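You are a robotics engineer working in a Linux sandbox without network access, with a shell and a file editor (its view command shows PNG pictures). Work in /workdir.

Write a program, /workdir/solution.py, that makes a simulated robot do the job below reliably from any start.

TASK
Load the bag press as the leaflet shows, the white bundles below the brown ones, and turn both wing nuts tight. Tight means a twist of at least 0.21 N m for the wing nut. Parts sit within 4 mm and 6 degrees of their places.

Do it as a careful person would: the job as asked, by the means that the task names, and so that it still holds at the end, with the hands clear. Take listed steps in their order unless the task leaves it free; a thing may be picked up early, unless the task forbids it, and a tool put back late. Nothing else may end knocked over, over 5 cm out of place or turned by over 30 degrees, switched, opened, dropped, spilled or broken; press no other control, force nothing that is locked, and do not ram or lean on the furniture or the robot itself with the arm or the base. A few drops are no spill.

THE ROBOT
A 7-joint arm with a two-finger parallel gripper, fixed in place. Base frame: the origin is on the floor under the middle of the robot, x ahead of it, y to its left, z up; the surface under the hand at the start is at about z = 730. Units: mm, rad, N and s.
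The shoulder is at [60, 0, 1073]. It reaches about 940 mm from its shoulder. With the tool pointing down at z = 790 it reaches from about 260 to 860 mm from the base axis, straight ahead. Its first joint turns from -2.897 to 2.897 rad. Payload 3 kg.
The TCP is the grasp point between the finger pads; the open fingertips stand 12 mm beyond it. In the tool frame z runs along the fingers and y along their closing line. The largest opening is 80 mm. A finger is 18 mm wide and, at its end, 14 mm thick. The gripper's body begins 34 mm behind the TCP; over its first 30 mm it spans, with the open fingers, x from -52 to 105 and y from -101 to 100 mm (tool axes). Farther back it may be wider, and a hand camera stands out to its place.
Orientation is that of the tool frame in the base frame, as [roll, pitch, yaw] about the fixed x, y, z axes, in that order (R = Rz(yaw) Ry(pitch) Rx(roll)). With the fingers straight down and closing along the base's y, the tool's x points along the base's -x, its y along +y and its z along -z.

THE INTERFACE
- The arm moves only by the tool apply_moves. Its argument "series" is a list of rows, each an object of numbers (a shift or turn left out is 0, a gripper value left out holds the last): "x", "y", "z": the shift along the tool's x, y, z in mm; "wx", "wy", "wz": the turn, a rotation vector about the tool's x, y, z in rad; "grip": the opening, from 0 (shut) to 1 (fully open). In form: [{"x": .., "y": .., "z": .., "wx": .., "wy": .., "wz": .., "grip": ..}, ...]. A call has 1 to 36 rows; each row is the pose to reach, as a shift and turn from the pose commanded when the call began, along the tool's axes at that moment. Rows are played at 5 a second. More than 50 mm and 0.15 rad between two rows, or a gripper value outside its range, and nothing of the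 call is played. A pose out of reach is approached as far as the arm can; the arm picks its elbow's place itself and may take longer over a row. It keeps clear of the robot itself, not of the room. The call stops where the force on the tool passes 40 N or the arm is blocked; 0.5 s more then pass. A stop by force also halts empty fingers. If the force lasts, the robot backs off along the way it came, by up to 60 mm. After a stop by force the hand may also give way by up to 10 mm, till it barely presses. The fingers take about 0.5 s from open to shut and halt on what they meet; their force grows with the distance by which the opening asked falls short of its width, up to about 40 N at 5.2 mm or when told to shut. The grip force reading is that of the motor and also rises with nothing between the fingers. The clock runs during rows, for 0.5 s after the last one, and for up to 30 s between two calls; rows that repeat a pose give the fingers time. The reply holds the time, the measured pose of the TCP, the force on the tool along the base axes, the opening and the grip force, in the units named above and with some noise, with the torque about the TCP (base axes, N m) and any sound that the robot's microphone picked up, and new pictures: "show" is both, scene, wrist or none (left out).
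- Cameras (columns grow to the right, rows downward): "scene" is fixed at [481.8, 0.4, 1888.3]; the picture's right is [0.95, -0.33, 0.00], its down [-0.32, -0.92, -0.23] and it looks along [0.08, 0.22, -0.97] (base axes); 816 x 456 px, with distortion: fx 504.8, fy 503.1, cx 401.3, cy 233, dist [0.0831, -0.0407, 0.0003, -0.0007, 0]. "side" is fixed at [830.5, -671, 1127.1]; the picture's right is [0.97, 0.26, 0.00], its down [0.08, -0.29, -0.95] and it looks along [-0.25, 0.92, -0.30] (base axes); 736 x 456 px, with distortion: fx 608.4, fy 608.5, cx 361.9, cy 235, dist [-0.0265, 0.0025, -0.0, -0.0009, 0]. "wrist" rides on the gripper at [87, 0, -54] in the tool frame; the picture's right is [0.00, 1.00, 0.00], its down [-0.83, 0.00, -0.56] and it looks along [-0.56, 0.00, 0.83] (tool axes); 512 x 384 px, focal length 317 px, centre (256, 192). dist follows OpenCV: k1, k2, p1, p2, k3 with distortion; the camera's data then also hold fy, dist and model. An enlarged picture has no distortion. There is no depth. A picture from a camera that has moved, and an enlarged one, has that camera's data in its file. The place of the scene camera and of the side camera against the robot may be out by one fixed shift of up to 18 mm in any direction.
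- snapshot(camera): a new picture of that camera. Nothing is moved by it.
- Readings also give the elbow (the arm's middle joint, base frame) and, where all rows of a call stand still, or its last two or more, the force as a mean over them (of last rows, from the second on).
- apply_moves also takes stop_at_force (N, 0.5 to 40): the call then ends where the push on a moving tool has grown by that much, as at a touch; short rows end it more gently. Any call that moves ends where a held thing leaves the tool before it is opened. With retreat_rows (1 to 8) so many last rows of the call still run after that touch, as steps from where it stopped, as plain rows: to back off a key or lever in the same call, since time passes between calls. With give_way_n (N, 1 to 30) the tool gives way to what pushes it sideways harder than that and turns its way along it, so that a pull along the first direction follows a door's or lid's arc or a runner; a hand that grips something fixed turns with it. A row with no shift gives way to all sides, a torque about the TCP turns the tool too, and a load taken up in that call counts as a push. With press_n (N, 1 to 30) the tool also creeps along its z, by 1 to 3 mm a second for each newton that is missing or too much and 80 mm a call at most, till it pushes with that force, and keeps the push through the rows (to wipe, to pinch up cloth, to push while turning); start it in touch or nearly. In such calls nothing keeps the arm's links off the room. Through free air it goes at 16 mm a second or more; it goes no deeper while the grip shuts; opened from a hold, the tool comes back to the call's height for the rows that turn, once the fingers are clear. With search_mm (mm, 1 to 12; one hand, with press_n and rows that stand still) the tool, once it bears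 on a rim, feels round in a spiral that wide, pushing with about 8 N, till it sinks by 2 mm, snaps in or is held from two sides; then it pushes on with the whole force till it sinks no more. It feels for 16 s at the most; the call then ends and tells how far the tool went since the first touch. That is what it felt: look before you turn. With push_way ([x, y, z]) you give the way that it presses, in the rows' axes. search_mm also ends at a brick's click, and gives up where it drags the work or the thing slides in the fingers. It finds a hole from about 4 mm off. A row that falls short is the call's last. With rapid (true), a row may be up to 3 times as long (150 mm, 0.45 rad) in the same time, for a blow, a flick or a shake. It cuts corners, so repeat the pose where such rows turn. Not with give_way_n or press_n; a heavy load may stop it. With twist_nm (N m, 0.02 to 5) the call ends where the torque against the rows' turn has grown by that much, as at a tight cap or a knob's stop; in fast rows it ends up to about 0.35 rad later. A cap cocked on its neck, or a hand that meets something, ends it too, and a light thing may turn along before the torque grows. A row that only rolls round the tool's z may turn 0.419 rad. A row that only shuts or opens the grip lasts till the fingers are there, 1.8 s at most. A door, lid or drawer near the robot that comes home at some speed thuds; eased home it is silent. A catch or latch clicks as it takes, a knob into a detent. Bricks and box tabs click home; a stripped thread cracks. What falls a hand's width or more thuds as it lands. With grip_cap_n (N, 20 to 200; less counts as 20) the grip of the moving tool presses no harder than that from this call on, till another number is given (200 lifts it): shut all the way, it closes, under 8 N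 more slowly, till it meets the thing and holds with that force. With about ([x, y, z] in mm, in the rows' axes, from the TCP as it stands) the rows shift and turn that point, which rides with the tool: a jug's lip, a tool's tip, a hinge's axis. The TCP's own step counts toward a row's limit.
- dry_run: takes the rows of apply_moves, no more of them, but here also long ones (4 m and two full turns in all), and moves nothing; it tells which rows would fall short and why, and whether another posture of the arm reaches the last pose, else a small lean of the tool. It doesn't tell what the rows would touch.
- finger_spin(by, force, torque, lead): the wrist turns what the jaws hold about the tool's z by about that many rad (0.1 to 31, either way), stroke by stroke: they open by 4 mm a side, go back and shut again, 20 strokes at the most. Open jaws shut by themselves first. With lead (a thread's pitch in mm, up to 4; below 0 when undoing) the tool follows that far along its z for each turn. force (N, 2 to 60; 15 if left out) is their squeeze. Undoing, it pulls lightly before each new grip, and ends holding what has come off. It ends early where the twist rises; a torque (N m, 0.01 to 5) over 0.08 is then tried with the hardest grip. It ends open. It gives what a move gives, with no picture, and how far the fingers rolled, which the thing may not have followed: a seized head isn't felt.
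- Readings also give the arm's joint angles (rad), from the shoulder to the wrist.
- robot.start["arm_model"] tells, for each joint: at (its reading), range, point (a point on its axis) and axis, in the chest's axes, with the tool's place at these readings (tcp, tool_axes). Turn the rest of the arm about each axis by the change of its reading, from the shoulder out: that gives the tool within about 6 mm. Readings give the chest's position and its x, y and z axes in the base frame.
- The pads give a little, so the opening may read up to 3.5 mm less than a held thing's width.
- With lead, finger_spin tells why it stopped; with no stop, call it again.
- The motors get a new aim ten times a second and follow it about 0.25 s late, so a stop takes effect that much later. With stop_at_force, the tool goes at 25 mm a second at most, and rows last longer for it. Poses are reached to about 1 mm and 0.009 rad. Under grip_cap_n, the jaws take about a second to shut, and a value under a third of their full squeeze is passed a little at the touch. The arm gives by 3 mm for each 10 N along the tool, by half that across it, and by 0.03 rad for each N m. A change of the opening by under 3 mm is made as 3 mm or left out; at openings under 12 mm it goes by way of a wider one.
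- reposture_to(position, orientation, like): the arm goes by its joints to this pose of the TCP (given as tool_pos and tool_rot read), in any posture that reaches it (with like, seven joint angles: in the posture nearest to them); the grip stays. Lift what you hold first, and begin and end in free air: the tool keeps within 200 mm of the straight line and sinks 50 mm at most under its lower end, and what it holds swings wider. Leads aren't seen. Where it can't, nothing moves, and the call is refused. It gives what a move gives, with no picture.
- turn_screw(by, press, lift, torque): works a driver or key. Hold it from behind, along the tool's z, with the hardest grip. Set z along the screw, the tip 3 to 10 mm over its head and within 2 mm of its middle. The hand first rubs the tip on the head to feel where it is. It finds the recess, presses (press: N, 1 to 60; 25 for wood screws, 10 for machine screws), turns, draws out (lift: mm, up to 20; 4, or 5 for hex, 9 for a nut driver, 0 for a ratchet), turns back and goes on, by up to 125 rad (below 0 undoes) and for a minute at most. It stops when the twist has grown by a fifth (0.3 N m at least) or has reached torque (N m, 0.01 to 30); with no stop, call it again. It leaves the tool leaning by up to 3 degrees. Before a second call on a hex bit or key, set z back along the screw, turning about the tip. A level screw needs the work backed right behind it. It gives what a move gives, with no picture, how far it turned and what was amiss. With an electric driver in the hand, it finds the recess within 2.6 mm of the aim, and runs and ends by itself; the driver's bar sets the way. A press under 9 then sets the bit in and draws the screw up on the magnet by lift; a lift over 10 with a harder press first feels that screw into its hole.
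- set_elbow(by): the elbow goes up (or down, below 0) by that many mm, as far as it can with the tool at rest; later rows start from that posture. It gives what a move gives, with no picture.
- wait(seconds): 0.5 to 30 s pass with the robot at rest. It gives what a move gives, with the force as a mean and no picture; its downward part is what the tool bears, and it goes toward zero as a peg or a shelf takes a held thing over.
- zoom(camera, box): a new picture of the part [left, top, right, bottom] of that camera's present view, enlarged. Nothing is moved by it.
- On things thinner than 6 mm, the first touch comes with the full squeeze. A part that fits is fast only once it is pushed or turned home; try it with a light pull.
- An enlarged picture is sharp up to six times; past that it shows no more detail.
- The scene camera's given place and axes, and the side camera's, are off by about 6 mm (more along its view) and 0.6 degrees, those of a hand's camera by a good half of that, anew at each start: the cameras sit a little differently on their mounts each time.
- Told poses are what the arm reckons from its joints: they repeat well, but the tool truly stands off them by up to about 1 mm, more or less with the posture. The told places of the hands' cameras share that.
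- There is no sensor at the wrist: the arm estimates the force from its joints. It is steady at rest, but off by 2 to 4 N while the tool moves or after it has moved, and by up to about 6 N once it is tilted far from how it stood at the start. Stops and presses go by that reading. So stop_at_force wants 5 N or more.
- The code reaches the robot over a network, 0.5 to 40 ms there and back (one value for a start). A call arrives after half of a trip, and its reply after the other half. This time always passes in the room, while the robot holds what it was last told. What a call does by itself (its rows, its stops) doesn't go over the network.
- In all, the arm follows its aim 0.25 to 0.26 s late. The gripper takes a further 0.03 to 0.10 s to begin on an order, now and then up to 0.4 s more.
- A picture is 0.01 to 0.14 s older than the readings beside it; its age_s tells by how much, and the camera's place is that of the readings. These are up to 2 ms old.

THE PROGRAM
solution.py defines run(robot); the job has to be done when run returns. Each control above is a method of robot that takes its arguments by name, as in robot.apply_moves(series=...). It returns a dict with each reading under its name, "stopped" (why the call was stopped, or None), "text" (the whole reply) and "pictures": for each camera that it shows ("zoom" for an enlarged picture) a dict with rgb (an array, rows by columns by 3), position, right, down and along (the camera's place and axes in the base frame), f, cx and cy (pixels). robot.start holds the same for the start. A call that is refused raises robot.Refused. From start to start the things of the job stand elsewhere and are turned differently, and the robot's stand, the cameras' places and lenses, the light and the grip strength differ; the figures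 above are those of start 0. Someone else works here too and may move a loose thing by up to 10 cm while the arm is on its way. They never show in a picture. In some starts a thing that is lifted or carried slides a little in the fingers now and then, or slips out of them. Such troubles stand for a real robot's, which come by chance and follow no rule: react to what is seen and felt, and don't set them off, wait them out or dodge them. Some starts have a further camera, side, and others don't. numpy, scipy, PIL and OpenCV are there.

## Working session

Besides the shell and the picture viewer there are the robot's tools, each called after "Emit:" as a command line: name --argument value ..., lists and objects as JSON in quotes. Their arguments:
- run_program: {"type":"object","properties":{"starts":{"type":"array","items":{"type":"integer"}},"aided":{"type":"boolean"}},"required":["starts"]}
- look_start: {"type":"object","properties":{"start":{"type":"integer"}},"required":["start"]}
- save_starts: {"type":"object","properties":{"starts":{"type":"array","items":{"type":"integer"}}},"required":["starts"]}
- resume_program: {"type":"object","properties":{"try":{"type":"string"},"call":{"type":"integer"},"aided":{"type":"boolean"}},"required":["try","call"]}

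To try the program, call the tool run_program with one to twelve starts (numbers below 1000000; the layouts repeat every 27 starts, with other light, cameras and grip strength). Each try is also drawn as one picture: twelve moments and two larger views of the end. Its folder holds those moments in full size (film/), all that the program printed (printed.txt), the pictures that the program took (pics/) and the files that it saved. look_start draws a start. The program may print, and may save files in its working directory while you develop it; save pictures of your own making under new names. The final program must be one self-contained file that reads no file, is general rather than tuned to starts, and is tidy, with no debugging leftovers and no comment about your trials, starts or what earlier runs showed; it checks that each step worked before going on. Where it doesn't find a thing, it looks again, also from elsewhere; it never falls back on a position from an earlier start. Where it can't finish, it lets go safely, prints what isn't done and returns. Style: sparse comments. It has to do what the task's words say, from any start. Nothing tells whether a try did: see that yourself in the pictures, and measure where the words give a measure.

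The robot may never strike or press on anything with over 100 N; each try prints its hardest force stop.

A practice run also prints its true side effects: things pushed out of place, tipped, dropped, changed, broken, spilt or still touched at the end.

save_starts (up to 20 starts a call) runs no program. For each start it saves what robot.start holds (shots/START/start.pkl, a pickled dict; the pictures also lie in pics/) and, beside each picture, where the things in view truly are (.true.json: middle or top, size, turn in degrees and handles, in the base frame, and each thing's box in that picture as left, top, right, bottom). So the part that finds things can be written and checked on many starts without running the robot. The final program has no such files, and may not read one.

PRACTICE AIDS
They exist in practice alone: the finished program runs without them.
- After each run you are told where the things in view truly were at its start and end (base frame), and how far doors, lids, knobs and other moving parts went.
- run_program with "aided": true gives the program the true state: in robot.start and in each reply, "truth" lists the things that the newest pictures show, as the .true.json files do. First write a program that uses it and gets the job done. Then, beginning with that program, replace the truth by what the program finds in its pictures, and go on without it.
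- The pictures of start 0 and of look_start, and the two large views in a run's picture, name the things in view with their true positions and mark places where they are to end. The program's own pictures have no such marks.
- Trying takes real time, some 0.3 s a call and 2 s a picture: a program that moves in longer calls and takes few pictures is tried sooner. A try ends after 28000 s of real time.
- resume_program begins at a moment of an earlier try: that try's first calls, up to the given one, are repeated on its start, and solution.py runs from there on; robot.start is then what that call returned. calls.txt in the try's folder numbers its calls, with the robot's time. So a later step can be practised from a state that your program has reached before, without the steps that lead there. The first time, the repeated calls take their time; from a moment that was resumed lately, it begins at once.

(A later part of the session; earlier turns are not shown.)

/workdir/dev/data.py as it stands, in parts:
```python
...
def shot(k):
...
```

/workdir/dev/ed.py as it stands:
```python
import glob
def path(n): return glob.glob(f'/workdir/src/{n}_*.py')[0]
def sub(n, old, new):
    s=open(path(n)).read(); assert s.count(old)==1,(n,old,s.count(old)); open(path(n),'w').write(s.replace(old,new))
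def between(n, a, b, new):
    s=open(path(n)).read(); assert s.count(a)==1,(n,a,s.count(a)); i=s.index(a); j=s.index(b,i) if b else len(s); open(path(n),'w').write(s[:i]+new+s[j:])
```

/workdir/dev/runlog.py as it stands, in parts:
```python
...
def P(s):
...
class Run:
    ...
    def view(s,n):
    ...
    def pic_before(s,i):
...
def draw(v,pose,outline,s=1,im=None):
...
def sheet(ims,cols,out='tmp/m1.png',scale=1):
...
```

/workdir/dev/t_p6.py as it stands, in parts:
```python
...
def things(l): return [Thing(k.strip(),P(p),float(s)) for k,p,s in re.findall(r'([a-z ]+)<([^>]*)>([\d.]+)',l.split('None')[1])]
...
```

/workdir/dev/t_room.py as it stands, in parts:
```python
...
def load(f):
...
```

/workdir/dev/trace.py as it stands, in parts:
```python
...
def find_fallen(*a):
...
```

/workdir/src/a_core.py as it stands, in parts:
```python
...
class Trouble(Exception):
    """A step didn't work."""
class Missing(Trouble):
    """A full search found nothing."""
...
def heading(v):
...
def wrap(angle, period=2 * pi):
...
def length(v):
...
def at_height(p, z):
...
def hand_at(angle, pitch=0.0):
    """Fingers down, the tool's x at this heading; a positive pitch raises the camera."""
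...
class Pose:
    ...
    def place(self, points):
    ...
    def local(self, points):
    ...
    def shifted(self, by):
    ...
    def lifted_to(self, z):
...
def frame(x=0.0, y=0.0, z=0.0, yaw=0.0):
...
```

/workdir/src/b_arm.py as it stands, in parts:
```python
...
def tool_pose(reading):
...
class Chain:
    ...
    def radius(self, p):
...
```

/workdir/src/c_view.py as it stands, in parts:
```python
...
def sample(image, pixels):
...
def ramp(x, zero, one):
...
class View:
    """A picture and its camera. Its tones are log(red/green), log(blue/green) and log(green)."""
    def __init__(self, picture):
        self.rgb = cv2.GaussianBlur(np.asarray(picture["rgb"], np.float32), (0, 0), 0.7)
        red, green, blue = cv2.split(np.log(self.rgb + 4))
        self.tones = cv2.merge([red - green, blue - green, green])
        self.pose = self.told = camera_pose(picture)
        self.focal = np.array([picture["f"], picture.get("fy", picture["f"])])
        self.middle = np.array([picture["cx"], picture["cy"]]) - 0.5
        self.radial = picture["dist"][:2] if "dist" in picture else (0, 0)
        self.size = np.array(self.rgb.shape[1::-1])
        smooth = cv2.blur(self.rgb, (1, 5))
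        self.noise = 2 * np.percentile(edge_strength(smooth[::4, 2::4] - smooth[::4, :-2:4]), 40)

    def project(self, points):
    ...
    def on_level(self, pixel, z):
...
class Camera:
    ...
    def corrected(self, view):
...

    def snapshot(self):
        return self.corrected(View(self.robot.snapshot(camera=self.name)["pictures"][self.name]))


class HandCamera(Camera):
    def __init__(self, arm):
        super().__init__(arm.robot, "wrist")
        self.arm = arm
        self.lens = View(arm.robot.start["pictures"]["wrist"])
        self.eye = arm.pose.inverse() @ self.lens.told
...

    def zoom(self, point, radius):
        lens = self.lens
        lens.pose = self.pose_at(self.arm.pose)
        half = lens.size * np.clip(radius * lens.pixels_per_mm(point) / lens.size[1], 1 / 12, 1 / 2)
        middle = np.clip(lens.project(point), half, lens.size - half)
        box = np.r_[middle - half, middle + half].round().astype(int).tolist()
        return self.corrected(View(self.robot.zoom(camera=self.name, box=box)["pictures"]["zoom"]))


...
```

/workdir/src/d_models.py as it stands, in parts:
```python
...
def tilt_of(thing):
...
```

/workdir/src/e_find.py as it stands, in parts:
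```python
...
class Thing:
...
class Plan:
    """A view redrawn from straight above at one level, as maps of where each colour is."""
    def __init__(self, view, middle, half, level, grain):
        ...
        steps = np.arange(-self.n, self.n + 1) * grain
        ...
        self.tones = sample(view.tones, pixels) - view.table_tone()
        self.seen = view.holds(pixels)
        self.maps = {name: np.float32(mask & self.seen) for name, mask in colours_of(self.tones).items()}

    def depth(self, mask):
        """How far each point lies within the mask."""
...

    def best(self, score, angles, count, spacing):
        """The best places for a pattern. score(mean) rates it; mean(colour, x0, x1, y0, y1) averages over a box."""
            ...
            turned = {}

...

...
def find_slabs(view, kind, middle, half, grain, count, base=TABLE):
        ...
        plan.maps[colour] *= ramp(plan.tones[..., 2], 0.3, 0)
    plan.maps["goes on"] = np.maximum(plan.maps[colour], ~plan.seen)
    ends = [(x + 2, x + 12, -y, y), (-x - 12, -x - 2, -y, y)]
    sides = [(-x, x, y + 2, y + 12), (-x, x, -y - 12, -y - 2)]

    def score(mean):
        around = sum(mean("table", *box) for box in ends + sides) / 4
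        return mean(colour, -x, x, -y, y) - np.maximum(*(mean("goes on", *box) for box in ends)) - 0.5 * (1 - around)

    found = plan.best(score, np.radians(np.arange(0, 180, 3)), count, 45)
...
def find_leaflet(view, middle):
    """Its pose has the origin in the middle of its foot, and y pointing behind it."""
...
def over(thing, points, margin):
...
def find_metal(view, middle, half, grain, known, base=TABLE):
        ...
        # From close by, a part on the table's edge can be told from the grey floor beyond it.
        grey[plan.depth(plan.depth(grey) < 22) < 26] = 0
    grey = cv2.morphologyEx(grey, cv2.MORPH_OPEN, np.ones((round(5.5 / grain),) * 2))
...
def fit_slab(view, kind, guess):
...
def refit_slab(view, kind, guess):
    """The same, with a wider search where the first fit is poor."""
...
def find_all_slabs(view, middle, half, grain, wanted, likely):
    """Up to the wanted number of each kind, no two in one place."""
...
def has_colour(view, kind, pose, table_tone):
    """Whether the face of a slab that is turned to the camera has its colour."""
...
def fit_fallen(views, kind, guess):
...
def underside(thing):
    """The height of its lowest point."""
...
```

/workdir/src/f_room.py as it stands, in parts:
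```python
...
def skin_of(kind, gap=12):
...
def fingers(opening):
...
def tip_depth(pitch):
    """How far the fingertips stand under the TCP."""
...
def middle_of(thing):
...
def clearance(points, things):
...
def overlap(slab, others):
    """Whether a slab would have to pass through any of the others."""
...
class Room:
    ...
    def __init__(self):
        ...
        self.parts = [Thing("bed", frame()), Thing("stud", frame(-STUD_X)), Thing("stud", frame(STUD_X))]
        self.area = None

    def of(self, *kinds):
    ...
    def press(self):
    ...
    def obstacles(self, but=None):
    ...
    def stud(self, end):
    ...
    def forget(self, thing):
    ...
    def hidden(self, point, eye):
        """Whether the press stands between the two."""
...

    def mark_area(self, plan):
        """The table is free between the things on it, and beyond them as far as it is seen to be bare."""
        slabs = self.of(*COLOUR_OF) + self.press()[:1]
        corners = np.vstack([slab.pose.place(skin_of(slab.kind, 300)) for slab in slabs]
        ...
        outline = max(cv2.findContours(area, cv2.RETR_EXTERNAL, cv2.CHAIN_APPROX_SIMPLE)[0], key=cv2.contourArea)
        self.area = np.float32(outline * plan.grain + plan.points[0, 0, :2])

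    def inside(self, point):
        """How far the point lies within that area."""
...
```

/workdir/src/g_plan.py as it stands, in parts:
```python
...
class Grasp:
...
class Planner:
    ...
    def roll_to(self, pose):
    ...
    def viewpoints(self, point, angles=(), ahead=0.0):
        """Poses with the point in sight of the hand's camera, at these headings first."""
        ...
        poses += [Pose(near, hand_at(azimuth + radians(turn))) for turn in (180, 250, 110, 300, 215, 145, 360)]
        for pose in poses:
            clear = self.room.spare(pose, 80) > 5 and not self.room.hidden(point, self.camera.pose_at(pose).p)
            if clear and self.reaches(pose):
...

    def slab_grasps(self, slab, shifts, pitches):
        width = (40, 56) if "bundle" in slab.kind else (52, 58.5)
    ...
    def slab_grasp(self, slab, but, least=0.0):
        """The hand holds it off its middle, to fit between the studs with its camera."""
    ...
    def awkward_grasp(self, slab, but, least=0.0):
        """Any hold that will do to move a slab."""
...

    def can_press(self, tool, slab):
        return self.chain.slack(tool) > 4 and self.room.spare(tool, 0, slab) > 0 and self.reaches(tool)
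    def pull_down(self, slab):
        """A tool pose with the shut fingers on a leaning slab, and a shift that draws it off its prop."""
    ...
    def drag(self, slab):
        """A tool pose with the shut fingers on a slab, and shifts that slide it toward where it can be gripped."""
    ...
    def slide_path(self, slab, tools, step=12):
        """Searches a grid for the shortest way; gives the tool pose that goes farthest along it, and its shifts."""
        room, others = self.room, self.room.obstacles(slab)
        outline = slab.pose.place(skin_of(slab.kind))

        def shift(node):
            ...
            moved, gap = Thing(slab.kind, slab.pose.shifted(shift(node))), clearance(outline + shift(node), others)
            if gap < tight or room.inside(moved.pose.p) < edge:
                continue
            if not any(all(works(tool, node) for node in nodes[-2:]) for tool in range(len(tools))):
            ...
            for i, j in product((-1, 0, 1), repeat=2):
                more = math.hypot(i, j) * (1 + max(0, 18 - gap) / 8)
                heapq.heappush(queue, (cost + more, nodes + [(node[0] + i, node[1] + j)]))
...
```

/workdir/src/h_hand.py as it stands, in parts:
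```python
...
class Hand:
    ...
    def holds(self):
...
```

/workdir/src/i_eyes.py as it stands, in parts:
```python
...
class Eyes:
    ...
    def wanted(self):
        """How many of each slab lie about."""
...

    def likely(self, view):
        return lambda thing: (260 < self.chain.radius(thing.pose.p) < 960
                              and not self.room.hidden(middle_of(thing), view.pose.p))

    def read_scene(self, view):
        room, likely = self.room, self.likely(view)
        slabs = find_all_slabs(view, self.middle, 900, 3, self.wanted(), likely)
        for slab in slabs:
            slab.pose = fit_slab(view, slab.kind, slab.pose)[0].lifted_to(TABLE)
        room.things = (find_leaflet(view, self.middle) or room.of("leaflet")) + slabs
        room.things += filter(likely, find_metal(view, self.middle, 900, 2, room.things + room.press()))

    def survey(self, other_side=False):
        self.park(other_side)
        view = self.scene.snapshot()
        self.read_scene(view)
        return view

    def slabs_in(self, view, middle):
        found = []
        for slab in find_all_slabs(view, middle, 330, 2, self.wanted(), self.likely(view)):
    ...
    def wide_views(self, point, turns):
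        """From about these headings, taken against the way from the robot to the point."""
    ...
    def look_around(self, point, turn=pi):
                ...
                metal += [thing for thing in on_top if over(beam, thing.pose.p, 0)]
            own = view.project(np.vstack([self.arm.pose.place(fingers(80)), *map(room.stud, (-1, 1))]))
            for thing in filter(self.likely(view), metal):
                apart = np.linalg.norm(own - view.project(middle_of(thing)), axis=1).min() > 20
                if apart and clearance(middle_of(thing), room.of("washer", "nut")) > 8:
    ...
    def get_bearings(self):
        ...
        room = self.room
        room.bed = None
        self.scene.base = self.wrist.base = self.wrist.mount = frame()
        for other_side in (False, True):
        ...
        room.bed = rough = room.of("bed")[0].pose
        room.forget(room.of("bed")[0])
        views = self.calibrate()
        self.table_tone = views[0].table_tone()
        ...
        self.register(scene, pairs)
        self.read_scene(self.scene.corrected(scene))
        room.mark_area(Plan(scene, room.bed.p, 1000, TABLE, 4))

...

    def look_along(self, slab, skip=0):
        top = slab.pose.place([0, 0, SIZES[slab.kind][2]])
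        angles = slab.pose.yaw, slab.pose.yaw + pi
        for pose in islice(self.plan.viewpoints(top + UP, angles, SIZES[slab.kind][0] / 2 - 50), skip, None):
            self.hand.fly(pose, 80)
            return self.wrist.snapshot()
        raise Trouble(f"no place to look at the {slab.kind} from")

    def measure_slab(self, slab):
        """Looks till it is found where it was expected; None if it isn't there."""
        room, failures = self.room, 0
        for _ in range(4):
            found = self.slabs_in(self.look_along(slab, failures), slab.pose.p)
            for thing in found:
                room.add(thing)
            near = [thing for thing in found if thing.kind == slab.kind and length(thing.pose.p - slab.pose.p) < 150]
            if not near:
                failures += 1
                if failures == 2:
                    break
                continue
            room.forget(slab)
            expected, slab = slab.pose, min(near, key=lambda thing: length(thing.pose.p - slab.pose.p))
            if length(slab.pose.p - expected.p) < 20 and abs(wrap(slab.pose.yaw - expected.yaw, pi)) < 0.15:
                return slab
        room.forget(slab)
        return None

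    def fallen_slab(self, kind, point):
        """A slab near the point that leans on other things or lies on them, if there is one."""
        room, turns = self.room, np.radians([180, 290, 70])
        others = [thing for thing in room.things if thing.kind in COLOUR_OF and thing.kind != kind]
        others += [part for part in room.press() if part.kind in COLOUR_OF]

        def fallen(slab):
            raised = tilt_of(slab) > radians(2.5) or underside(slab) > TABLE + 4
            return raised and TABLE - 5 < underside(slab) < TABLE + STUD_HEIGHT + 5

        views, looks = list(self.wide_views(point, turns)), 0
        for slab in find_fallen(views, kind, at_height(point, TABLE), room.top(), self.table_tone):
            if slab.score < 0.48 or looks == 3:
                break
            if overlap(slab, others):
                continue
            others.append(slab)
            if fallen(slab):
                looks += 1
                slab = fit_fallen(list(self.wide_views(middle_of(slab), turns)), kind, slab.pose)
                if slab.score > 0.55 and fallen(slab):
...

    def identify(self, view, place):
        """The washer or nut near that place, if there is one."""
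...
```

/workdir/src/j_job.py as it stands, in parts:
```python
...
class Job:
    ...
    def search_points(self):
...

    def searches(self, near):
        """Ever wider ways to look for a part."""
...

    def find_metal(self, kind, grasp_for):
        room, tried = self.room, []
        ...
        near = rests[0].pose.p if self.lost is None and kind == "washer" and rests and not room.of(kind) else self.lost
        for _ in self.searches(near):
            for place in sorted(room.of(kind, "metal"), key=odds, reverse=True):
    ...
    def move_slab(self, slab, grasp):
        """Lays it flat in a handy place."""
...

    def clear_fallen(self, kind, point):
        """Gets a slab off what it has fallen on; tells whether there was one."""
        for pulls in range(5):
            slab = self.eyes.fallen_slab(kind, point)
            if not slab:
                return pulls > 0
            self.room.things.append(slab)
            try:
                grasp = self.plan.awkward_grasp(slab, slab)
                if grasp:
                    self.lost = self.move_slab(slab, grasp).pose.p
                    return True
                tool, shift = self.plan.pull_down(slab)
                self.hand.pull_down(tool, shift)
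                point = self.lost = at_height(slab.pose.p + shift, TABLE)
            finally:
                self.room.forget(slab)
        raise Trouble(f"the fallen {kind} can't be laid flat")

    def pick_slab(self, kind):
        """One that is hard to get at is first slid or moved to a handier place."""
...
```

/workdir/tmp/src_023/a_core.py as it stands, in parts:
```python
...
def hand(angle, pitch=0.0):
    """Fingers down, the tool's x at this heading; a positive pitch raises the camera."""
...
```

```bash
cd /workdir; python3 - <<'EOF'
exec(open('/workdir/dev/ed.py').read())
sub('g','''        """Searches a grid for the shortest way; gives the tool pose that goes farthest along it, and its shifts."""
        room, others = self.room, self.room.obstacles(slab)
        outline = slab.pose.place(skin_of(slab.kind))
''','''        """Searches a grid for the best way; gives the tool pose that goes farthest along it, and its shifts.

        Where there is no other way, the slab may nudge loose slabs aside.
        """
        room, others = self.room, self.room.obstacles(slab)
        fixed = [thing for thing in others if thing not in room.of(*ORDER)]
        outline = slab.pose.place(skin_of(slab.kind))
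''')
sub('g','''            if gap < tight or room.inside(moved.pose.p) < edge:
''','''            if gap < -10 or clearance(outline + shift(node), fixed) < tight or room.inside(moved.pose.p) < edge:
''')
sub('g','''(1 + max(0, 18 - gap) / 8)''','''(1 + max(0, 18 - gap) / 8 + 6 * (gap < tight))''')
EOF
cat > tmp/a.py <<'EOF'
exec(open('/workdir/dev/t_room.py').read())
import time
for f,i in (('65/room747',None),):
    room,plan=load(f'runs/037_start{f}.pkl')
    slab=min(room.of(*ORDER),key=lambda t:length(t.pose.p-room.bed.p)); room.forget(slab); room.add(slab)
    for k in range(5):
        t0=time.time()
        if plan.slab_grasp(slab,slab): print('grasp'); break
        d=plan.drag(slab); print(f,slab.kind,d and (slab.pose.local(d[0].p),round(math.degrees(math.asin(d[0].R[2,0]))),d[1][-1]@slab.pose.R),'%.0fs'%(time.time()-t0))
        if not d: print('awk',bool(plan.awkward_grasp(slab,slab))); break
        slab.pose=slab.pose.shifted(d[1][-1])
EOF
python3 tmp/a.py; time python3 dev/t_plan.py | sort -n | cut -c1-120
```

```text
65/room747 brown bundle (array([-0.  ,  5.59, 29.92]), -15, array([ 96., -36.,   0.])) 49s
65/room747 brown bundle (array([ 0.,  0., 28.]), 0, array([ 48., -24.,   0.])) 17s
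grasp
0 4s bro:24/25 bea:24/0 raise42 loose32
1 20s bea:183/15 bea:103/-25 w755/-8 w755/-8 raise-20 loose-15
2 11s boa:43/0 bea:24/0 raise30 raise35
3 5s bro:48/0 loose32 loose32
4 1s loose0 loose-15
5 2s w758/0 loose0 loose0
6 6s bea:156/25 bea:43/25 raise35 loose-15
7 8s boa:48/0 bea:16/0 raise-26 raise42
8 1s raise35 raise30
9 2s boa:26/25 loose0 loose-15
10 8s bea:24/0 raise42 loose-15
11 5s whi:49/25 bea:12/0 raise42 loose38
12 13s whi:96/35 whi:156/35 whi:86/25 bea:12/0 raise35 raise42
13 28s bea:156/0 raise-20 raise42
14 2s bea:26/25 w758/0 raise35 loose15
15 20s bro:48/25 w758/0 raise-20 loose0
16 46s whi:33/0 bro:24/0 bea:156/0 bea:12/0 raise35 loose0
17 2s bro:43/25 w758/0 loose0 loose15
18 3s bea:24/0 raise35 loose38
19 9s boa:36/0 bro:23/0 raise42 loose0
20 7s boa:48/0 raise42 loose0
21 12s boa:53/0 raise-26 loose0
22 5s bea:26/0 raise35 loose32
23 1s raise42 loose-15
24 20s boa:36/0 bea:43/0 w758/0 loose-15 loose-15
25 5s boa:36/0 boa:76/25 loose-15 loose0
26 19s bea:87/15 w758/0 raise-20 loose38
real	2m18.001s
user	4m6.333s
sys	0m0.692s
```

```bash
cd /workdir; python3 - <<'EOF'
exec(open('/workdir/dev/ed.py').read())
sub('e','''    def best(self, score''','''    def broad(self, mask, radius):
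        """The parts of the mask that a disc of this radius fits into."""
        return self.depth(self.depth(mask) < radius) < radius + 4

    def best(self, score''')
sub('e','''    plan.maps["goes on"] = np.maximum(plan.maps[colour], ~plan.seen)
''','''    plan.maps["goes on"] = np.maximum(plan.maps[colour], ~plan.seen)
    if kind == "white bundle":
        # At the table's edge it runs on into the pale floor.
        plan.maps[colour] *= ramp(plan.tones[..., 2], -0.6, -0.3)
        floor = plan.broad(plan.maps[colour] > 0.5, 38)
        plan.maps[colour][floor] *= 0.65
        plan.maps["goes on"][floor] = 0
''')
sub('e','grey[plan.depth(plan.depth(grey) < 22) < 26] = 0','grey[plan.broad(grey, 22)] = 0')
EOF
cat > tmp/a.py <<'EOF'
exec(open('/workdir/dev/runlog.py').read())
r=Run('037_start61')
for n in (341,344,347,352):
    v=r.view(n); big=n==352
    f=find_slabs(v,'white bundle',np.array([460,240,730.]),900 if big else 330,3 if big else 2,4)
    print(n,[(t.pose.p[:2].round(),round(t.score,2),round(refit_slab(v,t.kind,t.pose)[1],2),refit_slab(v,t.kind,t.pose)[0].p[:2].round()) for t in f])
def one(k):
    s,T=shot(k); v=View(s['pictures']['scene']); mid=v.on_level(v.middle,TABLE)
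    f=find_slabs(v,'white bundle',mid,900,3,6); W=[np.array(t['centre']) for t in T if t['name']=='white bag bundle']
    ok=[min((length((t.pose.p-w)[:2]) for w in W),default=99)<35 for t in f]
    return k,[round(t.score,2) for t,o in zip(f,ok) if o],[round(t.score,2) for t,o in zip(f,ok) if not o][:2]
from multiprocessing import Pool
ks=sorted(int(os.path.basename(d)) for d in glob.glob('shots/*'))
R=Pool(2).map(one,ks)
print(len(R),'lowest true',sorted(x for r in R for x in r[1])[:12],'highest false',sorted(((x,r[0]) for r in R for x in r[2]),reverse=True)[:10])
EOF
python3 tmp/a.py
```

```text
341 [(array([406., 242.]), 0.52, 0.64, array([403., 243.])), (array([314., 274.]), 0.48, 0.11, array([325., 283.]))]
344 []
347 [(array([406., 242.]), 0.77, 0.71, array([404., 243.])), (array([290.,  -2.]), 0.5, 0.28, array([271.,  -8.]))]
352 [(array([406., 240.]), 0.86, 0.76, array([407., 242.]))]
50 lowest true [0.45, 0.5, 0.53, 0.53, 0.54, 0.55, 0.56, 0.57, 0.58, 0.59, 0.61, 0.61] highest false [(0.63, 16), (0.62, 13), (0.59, 111), (0.57, 105), (0.57, 23), (0.55, 119), (0.54, 113), (0.54, 16), (0.54, 13), (0.54, 3)]
```

```bash
cd /workdir; python3 - <<'EOF'
exec(open('/workdir/dev/ed.py').read())
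sub('f','''        self.area = None
''','''        self.area = self.airspace = None
''')
sub('f','''    def mark_area(self, plan):
        """The table is free between the things on it, and beyond them as far as it is seen to be bare."""
''','''    def mark_area(self, plan, base):
        """The table is free between the things on it, and beyond them as far as it is seen to be bare.

        The air is free over that area, and from there to the robot's base.
        """
''')
sub('f','''        self.area = np.float32(outline * plan.grain + plan.points[0, 0, :2])
''','''        self.area = np.float32(outline[:, 0] * plan.grain + plan.points[0, 0, :2])
        self.airspace = cv2.convexHull(np.float32([*self.area, base[:2]]))
''')
s=open(path('f')).read().rstrip('\n')
open(path('f'),'w').write(s+'''

    def off_the_walls(self, pose):
        """The pose, drawn toward the press till it is known to be in the open."""
        while cv2.pointPolygonTest(self.airspace, pose.p[:2].tolist(), True) < -30:
            pose = pose.shifted(10 * way(heading(self.bed.p - pose.p)))
        return pose


''')
sub('g','''        for pose in poses:
            clear =''','''        for pose in map(self.room.off_the_walls, poses):
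            clear =''')
sub('i','room.mark_area(Plan(scene, room.bed.p, 1000, TABLE, 4))','room.mark_area(Plan(scene, room.bed.p, 1000, TABLE, 4), self.chain.shoulder)')
between('i','    def likely(self','    def survey(self','''    def likely(self, view):
        """Tells things that may be parts from what only looks like one. Small ones may have bounced far."""
        room = self.room

        def test(thing):
            on_table = room.area is None or room.inside(thing.pose.p) > (-100 if thing.kind in COLOUR_OF else -250)
            in_reach = 260 < self.chain.radius(thing.pose.p) < 960
            return on_table and in_reach and not room.hidden(middle_of(thing), view.pose.p)

        return test

    def read_scene(self, view):
        room, likely = self.room, self.likely(view)
        slabs = find_all_slabs(view, self.middle, 900, 3, self.wanted(), likely)
        for slab in slabs:
            slab.pose = fit_slab(view, slab.kind, slab.pose)[0].lifted_to(TABLE)
        room.things = (find_leaflet(view, self.middle) or room.of("leaflet")) + slabs
        room.things += filter(likely, find_metal(view, self.middle, 900, 2, room.things + room.press()))

''')
EOF
sed -i 's/room.mark_area(Plan(View(s\[.pictures.\]\[.scene.\]),room.bed.p,1000,TABLE,4))/room.mark_area(Plan(View(s["pictures"]["scene"]),room.bed.p,1000,TABLE,4),arm.chain.shoulder)/' dev/t_plan.py; grep -c 'rest<' runs/036_*/log.txt | head -3
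python3 - <<'EOF'
import glob,re,numpy as np
for f in sorted(glob.glob('/workdir/runs/03[5-7]_*/log.txt')):
    L=open(f).read().split('\n'); first=None; bad=[]
    for l in L:
        if 'read_scene' in l or 'slabs_in' in l:
            for m in re.finditer(r'rest<(\S+) (\S+) [^>]*>([0-9.]+)',l):
                p=np.array([float(m[1]),float(m[2])])
                if first is None: first=p; s0=m[3]
                elif np.linalg.norm(p-first)>30: bad.append(('S' if 'read_scene' in l else 'w')+m[3])
    print(f.split('/')[-2][2:],s0,' '.join(bad[:6]),end=' | ')
EOF
```

```text
runs/036_start28/log.txt:7
runs/036_start30/log.txt:9
runs/036_start47/log.txt:2
5_start28 0.75 w0.54 w0.84 | 5_start30 0.74  | 5_start33 0.68  | 5_start34 0.71 w0.68 w0.79 w0.75 w0.61 | 5_start41 0.69  | 5_start42 0.71 w0.63 | 5_start46 0.76 w0.64 w0.81 w0.92 w0.64 w0.62 w0.61 | 5_start47 0.67  | 5_start48 0.72 w0.55 | 5_start49 0.66  | 5_start50 0.71 w0.51 | 5_start51 0.74  | 6_start28 0.75 w0.55 w0.84 | 6_start30 0.74  | 6_start47 0.67  | 6_start52 0.66 w0.61 w0.52 | 6_start53 0.70 w0.50 | 6_start54 0.78 w0.80 w0.72 w0.70 | 6_start55 0.74  | 6_start56 0.71 w0.88 | 6_start57 0.75  | 6_start58 0.74 w0.57 | 6_start59 0.75 w0.79 w0.69 w0.85 w0.61 w0.77 w0.71 | 6_start74 0.77 w0.60 S0.67 w0.91 w0.64 w0.60 w0.62 | 7_start47 0.67 w0.56 w0.78 w0.80 w0.70 | 7_start51 0.74  | 7_start52 0.66 w0.67 | 7_start60 0.77 w0.84 w0.55 w0.99 w0.87 w0.67 S0.76 | 7_start61 0.57  | 7_start62 0.76 w0.64 S0.75 w0.80 w0.73 w0.72 S0.75 | 7_start63 0.72 w0.70 | 7_start64 0.66  | 7_start65 0.71  | 7_start66 0.72 w0.75 | 7_start67 0.79 w0.73 w0.77 | 7_start68 0.72  | 
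```

```bash
cd /workdir; cat > tmp/a.py <<'EOF'
exec(open('/workdir/dev/runlog.py').read())
ims=[]
for name in ('035_start46','036_start59','036_start74','036_start56','035_start34','036_start54'):
    r=Run(name); first=None; n=0
    for i,l in enumerate(r.lines):
        if 'read_scene' in l or 'slabs_in' in l:
            for m in re.finditer(r'rest<([^>]*)>([0-9.]+)',l):
                p=P(m[1])
                if first is None: first=p
                elif length(p.p-first.p)>30 and 'slabs_in' in l and float(m[2])>.7 and n<2:
                    v=r.view(r.pic_before(i)); ims.append(draw(v,p,partial(slab_outline,'rest'))); n+=1
sheet(ims[:9],3,scale=.75)
EOF
python3 tmp/a.py
```

```text
(no output)
```

View /workdir/tmp/m1.png

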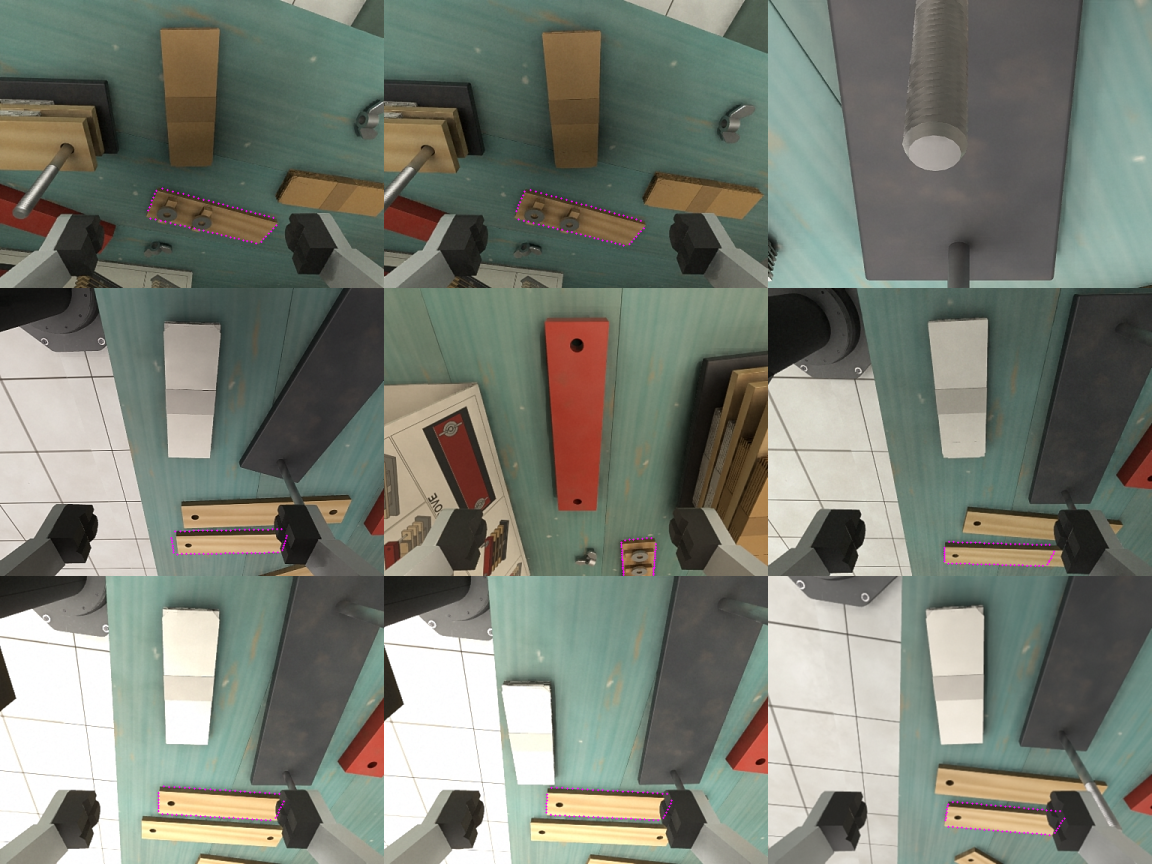

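```bash
cd /workdir; python3 - <<'EOF'
exec(open('/workdir/dev/ed.py').read())
sub('c','''        self.size = np.array(self.rgb.shape[1::-1])
''','''        self.size = np.array(self.rgb.shape[1::-1])
        self.blind = np.zeros(self.rgb.shape[:2], np.uint8)
''')
sub('c','''    def zoom(self, point, radius):''','''    def snapshot(self):
        """The fingers leave two blind spots."""
        view = super().snapshot()
        for finger in np.split(self.arm.pose.place(fingers(self.arm.opening)), 2):
            cv2.fillConvexPoly(view.blind, cv2.convexHull(np.int32(view.project(finger))), 1)
        view.blind = cv2.dilate(view.blind, np.ones((9, 9)))
        return view

    def zoom(self, point, radius):''')
sub('e','self.seen = view.holds(pixels)','self.seen = view.holds(pixels) & (sample(view.blind, pixels) == 0)')
sub('i','''            return on_table and in_reach and not room.hidden(middle_of(thing), view.pose.p)
''','''            stayed = thing.kind != "rest" or all(length(rest.pose.p - thing.pose.p) < 30 for rest in room.of("rest"))
            return on_table and in_reach and stayed and not room.hidden(middle_of(thing), view.pose.p)
''')
EOF
cat > tmp/a.py <<'EOF'
exec(open('/workdir/dev/runlog.py').read())
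s,_=shot(0); v=View(s['pictures']['wrist']); tool=tool_pose(s)
for finger in np.split(tool.place(fingers(80)), 2):
    cv2.fillConvexPoly(v.blind, cv2.convexHull(np.int32(v.project(finger))), 1)
v.blind = cv2.dilate(v.blind, np.ones((9, 9)))
im=np.array(s['pictures']['wrist']['rgb']).copy(); cv2.drawContours(im,cv2.findContours(v.blind,0,1)[0],-1,(255,0,255))
sheet([im[200:]],1)
EOF
python3 tmp/a.py
```

```text
(no output)
```

View /workdir/tmp/m1.png

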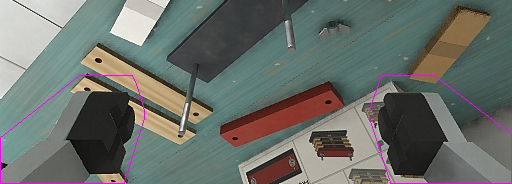

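```bash
cd /workdir; python3 - <<'EOF'
exec(open('/workdir/dev/ed.py').read())
sub('i','''        room.bed = None
        self.scene.base''','''        room.things, room.bed, room.area = [], None, None
        self.scene.base''')
sub('i','''        room.forget(room.of("bed")[0])
        views''','''        room.things = room.of("leaflet")
        views''')
sub('i','''        self.read_scene(self.scene.corrected(scene))
''','''        self.read_scene(self.scene.corrected(scene))
''')
between('i','    def measure_slab(self','    def identify(self','''    def measure_slab(self, slab):
        """Looks till it is found where it was expected; None if it isn't there."""
        room, failures = self.room, 0
        for _ in range(4):
            room.forget(slab)
            view = self.look_along(slab, failures)
            found = self.slabs_in(view, slab.pose.p)
            for thing in found:
                room.add(thing)
            near = [thing for thing in found if thing.kind == slab.kind and length(thing.pose.p - slab.pose.p) < 150]
            if not near:
                near = self.by_edges(view, slab)
            if not near:
                failures += 1
                if failures == 2:
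                    break
                continue
            expected, slab = slab.pose, min(near, key=lambda thing: length(thing.pose.p - slab.pose.p))
            if length(slab.pose.p - expected.p) < 20 and abs(wrap(slab.pose.yaw - expected.yaw, pi)) < 0.15:
                return slab
        return None

    def by_edges(self, view, slab):
        """Where a slab touches something of its own colour, only its edges tell it."""
        pose, share = refit_slab(view, slab.kind, slab.pose)
        slab = Thing(slab.kind, pose.lifted_to(TABLE), share)
        others = self.room.of(*COLOUR_OF) + self.room.press()
        if share < (0.55 if "bundle" in slab.kind else 0.75) or overlap(slab, others):
            return []
        if not has_colour(view, slab.kind, pose, self.table_tone):
            return []
        self.room.add(slab)
        return [slab]

    def fallen_slab(self, kind, point):
        """A slab near the point that leans on other things or lies on them, if there is one. Flat ones are noted."""
        room, turns = self.room, np.radians([180, 290, 70])
        others = [thing for thing in room.things if thing.kind in COLOUR_OF and thing.kind != kind]
        others += [part for part in room.press() if part.kind in COLOUR_OF]

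        def flat(slab):
            return tilt_of(slab) < radians(2.5) and abs(underside(slab) - TABLE) < 4

        views, looks = list(self.wide_views(point, turns)), 0
        for slab in find_fallen(views, kind, at_height(point, TABLE), room.top(), self.table_tone):
            if slab.score < 0.48 or looks == 3:
                break
            if overlap(slab, others) or not TABLE - 5 < underside(slab) < TABLE + STUD_HEIGHT + 5:
                continue
            others.append(slab)
            if not flat(slab):
                looks += 1
                slab = fit_fallen(list(self.wide_views(middle_of(slab), turns)), kind, slab.pose)
            if slab.score > 0.55 and flat(slab):
                room.add(Thing(kind, frame(*slab.pose.p[:2], TABLE, slab.pose.yaw), slab.score))
            elif slab.score > 0.55:
                room.things = [old for old in room.things if old.kind != kind or not over(slab, old.pose.p, 20)]
                return slab
        return None

''')
between('i','    def look_along(self','    def measure_slab','''    def look_along(self, slab, skip=0):
        top = slab.pose.place([0, 0, SIZES[slab.kind][2]])
        angles = slab.pose.yaw, slab.pose.yaw + pi
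        poses = list(islice(self.plan.viewpoints(top + UP, angles, SIZES[slab.kind][0] / 2 - 50), skip + 1))
        if not poses:
            raise Trouble(f"there is no place to look at the {slab.kind} from")
        self.hand.fly(poses[-1], 80)
        return self.wrist.snapshot()

''')
between('j','    def searches(self','    def find_metal','''    def searches(self, kind, near):
        """Ever wider ways to look for a part."""
        eyes, bed = self.eyes, self.room.bed.p
        if near is not None:
            eyes.look_around(near)
        yield
        yield eyes.survey()
        if kind in COLOUR_OF and near is not None:
            yield self.clear_fallen(kind, near)
        for point in self.search_points():
            yield eyes.look_around(point)
        for turn in (0, pi / 2, -pi / 2):
            yield eyes.look_around(bed, turn)
        yield eyes.survey(other_side=True)
        if kind in COLOUR_OF:
            for point in [bed] + self.search_points():
                yield self.clear_fallen(kind, point)

    def find_slab(self, kind):
        """One that fell comes first, since it may be in the way."""
        def order(slab):
            if self.lost is not None:
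                return 0, length(slab.pose.p - self.lost)
            return not self.plan.slab_grasp(slab, slab), self.chain.radius(slab.pose.p)

        for _ in self.searches(kind, self.lost):
            for place in sorted(self.room.of(kind), key=order):
                slab = self.eyes.measure_slab(place)
                if slab:
                    return slab
        raise Missing(f"no {kind} is to be found")

''')
sub('j','for _ in self.searches(near):','for _ in self.searches(kind, near):')
between('j','    def clear_fallen','    def pick_slab','''    def clear_fallen(self, kind, point):
        """Gets a slab off what it has fallen on, if there is one near the point."""
        for _ in range(5):
            slab = self.eyes.fallen_slab(kind, point)
            if not slab:
                return
            self.room.things.append(slab)
            try:
                grasp = self.plan.awkward_grasp(slab, slab, lifts=(0, 4))
                if grasp:
                    self.lost = self.move_slab(slab, grasp).pose.p
                    return
                tool, shift = self.plan.pull_down(slab)
                self.hand.pull_down(tool, shift)
                point = self.lost = at_height(slab.pose.p + shift, TABLE)
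            finally:
                self.room.forget(slab)
        raise Trouble(f"the fallen {kind} can't be laid flat")

''')
between('g','    def slab_grasps(self','    def can_press','''    def slab_grasps(self, slab, shifts, pitches=(0,), lifts=(0,)):
        width = (40, 56) if "bundle" in slab.kind else (52, 58.5)
        for end, shift, pitch, lift, opening in product((0, pi), shifts, np.radians(pitches), lifts, (68, 62)):
            along = slab.pose @ frame(yaw=end)
            tool = Pose(along.place([-shift, 0, 1.5 + lift + tip_depth(pitch)]), along.R @ hand_at(0, pitch))
            cost = 0.2 * abs(shift - 20) + 15 * abs(pitch) + lift + 68 - opening + 0.3 * self.roll_to(tool)
            yield cost, Grasp(tool, opening, width, pitch)

    def slab_grasp(self, slab, but, least=0.0):
        """The hand holds it off its middle, to fit between the studs with its camera."""
        shifts = (20, 30, 40, 0, -20, -40) if slab.kind == "beam" else (20, 30, 40)
        return self.best(self.slab_grasps(slab, shifts), but, least=least)

    def awkward_grasp(self, slab, least=0.0, lifts=(0,)):
        """Any hold that will do to move a slab."""
        grasps = self.slab_grasps(slab, range(-60, 61, 20), (0, 12, -12, 24, -24, 34), lifts)
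        return self.best(grasps, slab, least=least)

''')
s=open(path('g')).read().replace('def awkward_grasp(self, slab, least=0.0, lifts=(0,))','def awkward_grasp(self, slab, but, least=0.0, lifts=(0,))').replace('return self.best(grasps, slab, least=least)','return self.best(grasps, but, least=least)'); open(path('g'),'w').write(s)
sub('i','''            own = view.project(np.vstack([self.arm.pose.place(fingers(80)), *map(room.stud, (-1, 1))]))
''','''            studs = view.project([room.stud(-1), room.stud(1)])
''')
sub('i','np.linalg.norm(own - view','np.linalg.norm(studs - view')
EOF
grep -n "return \[point for point" src/j_job.py; dev/build.sh dev/drop.py
```

```text
71:        return [point for point in points if self.room.inside(point) > -120]
2330 solution.py
```

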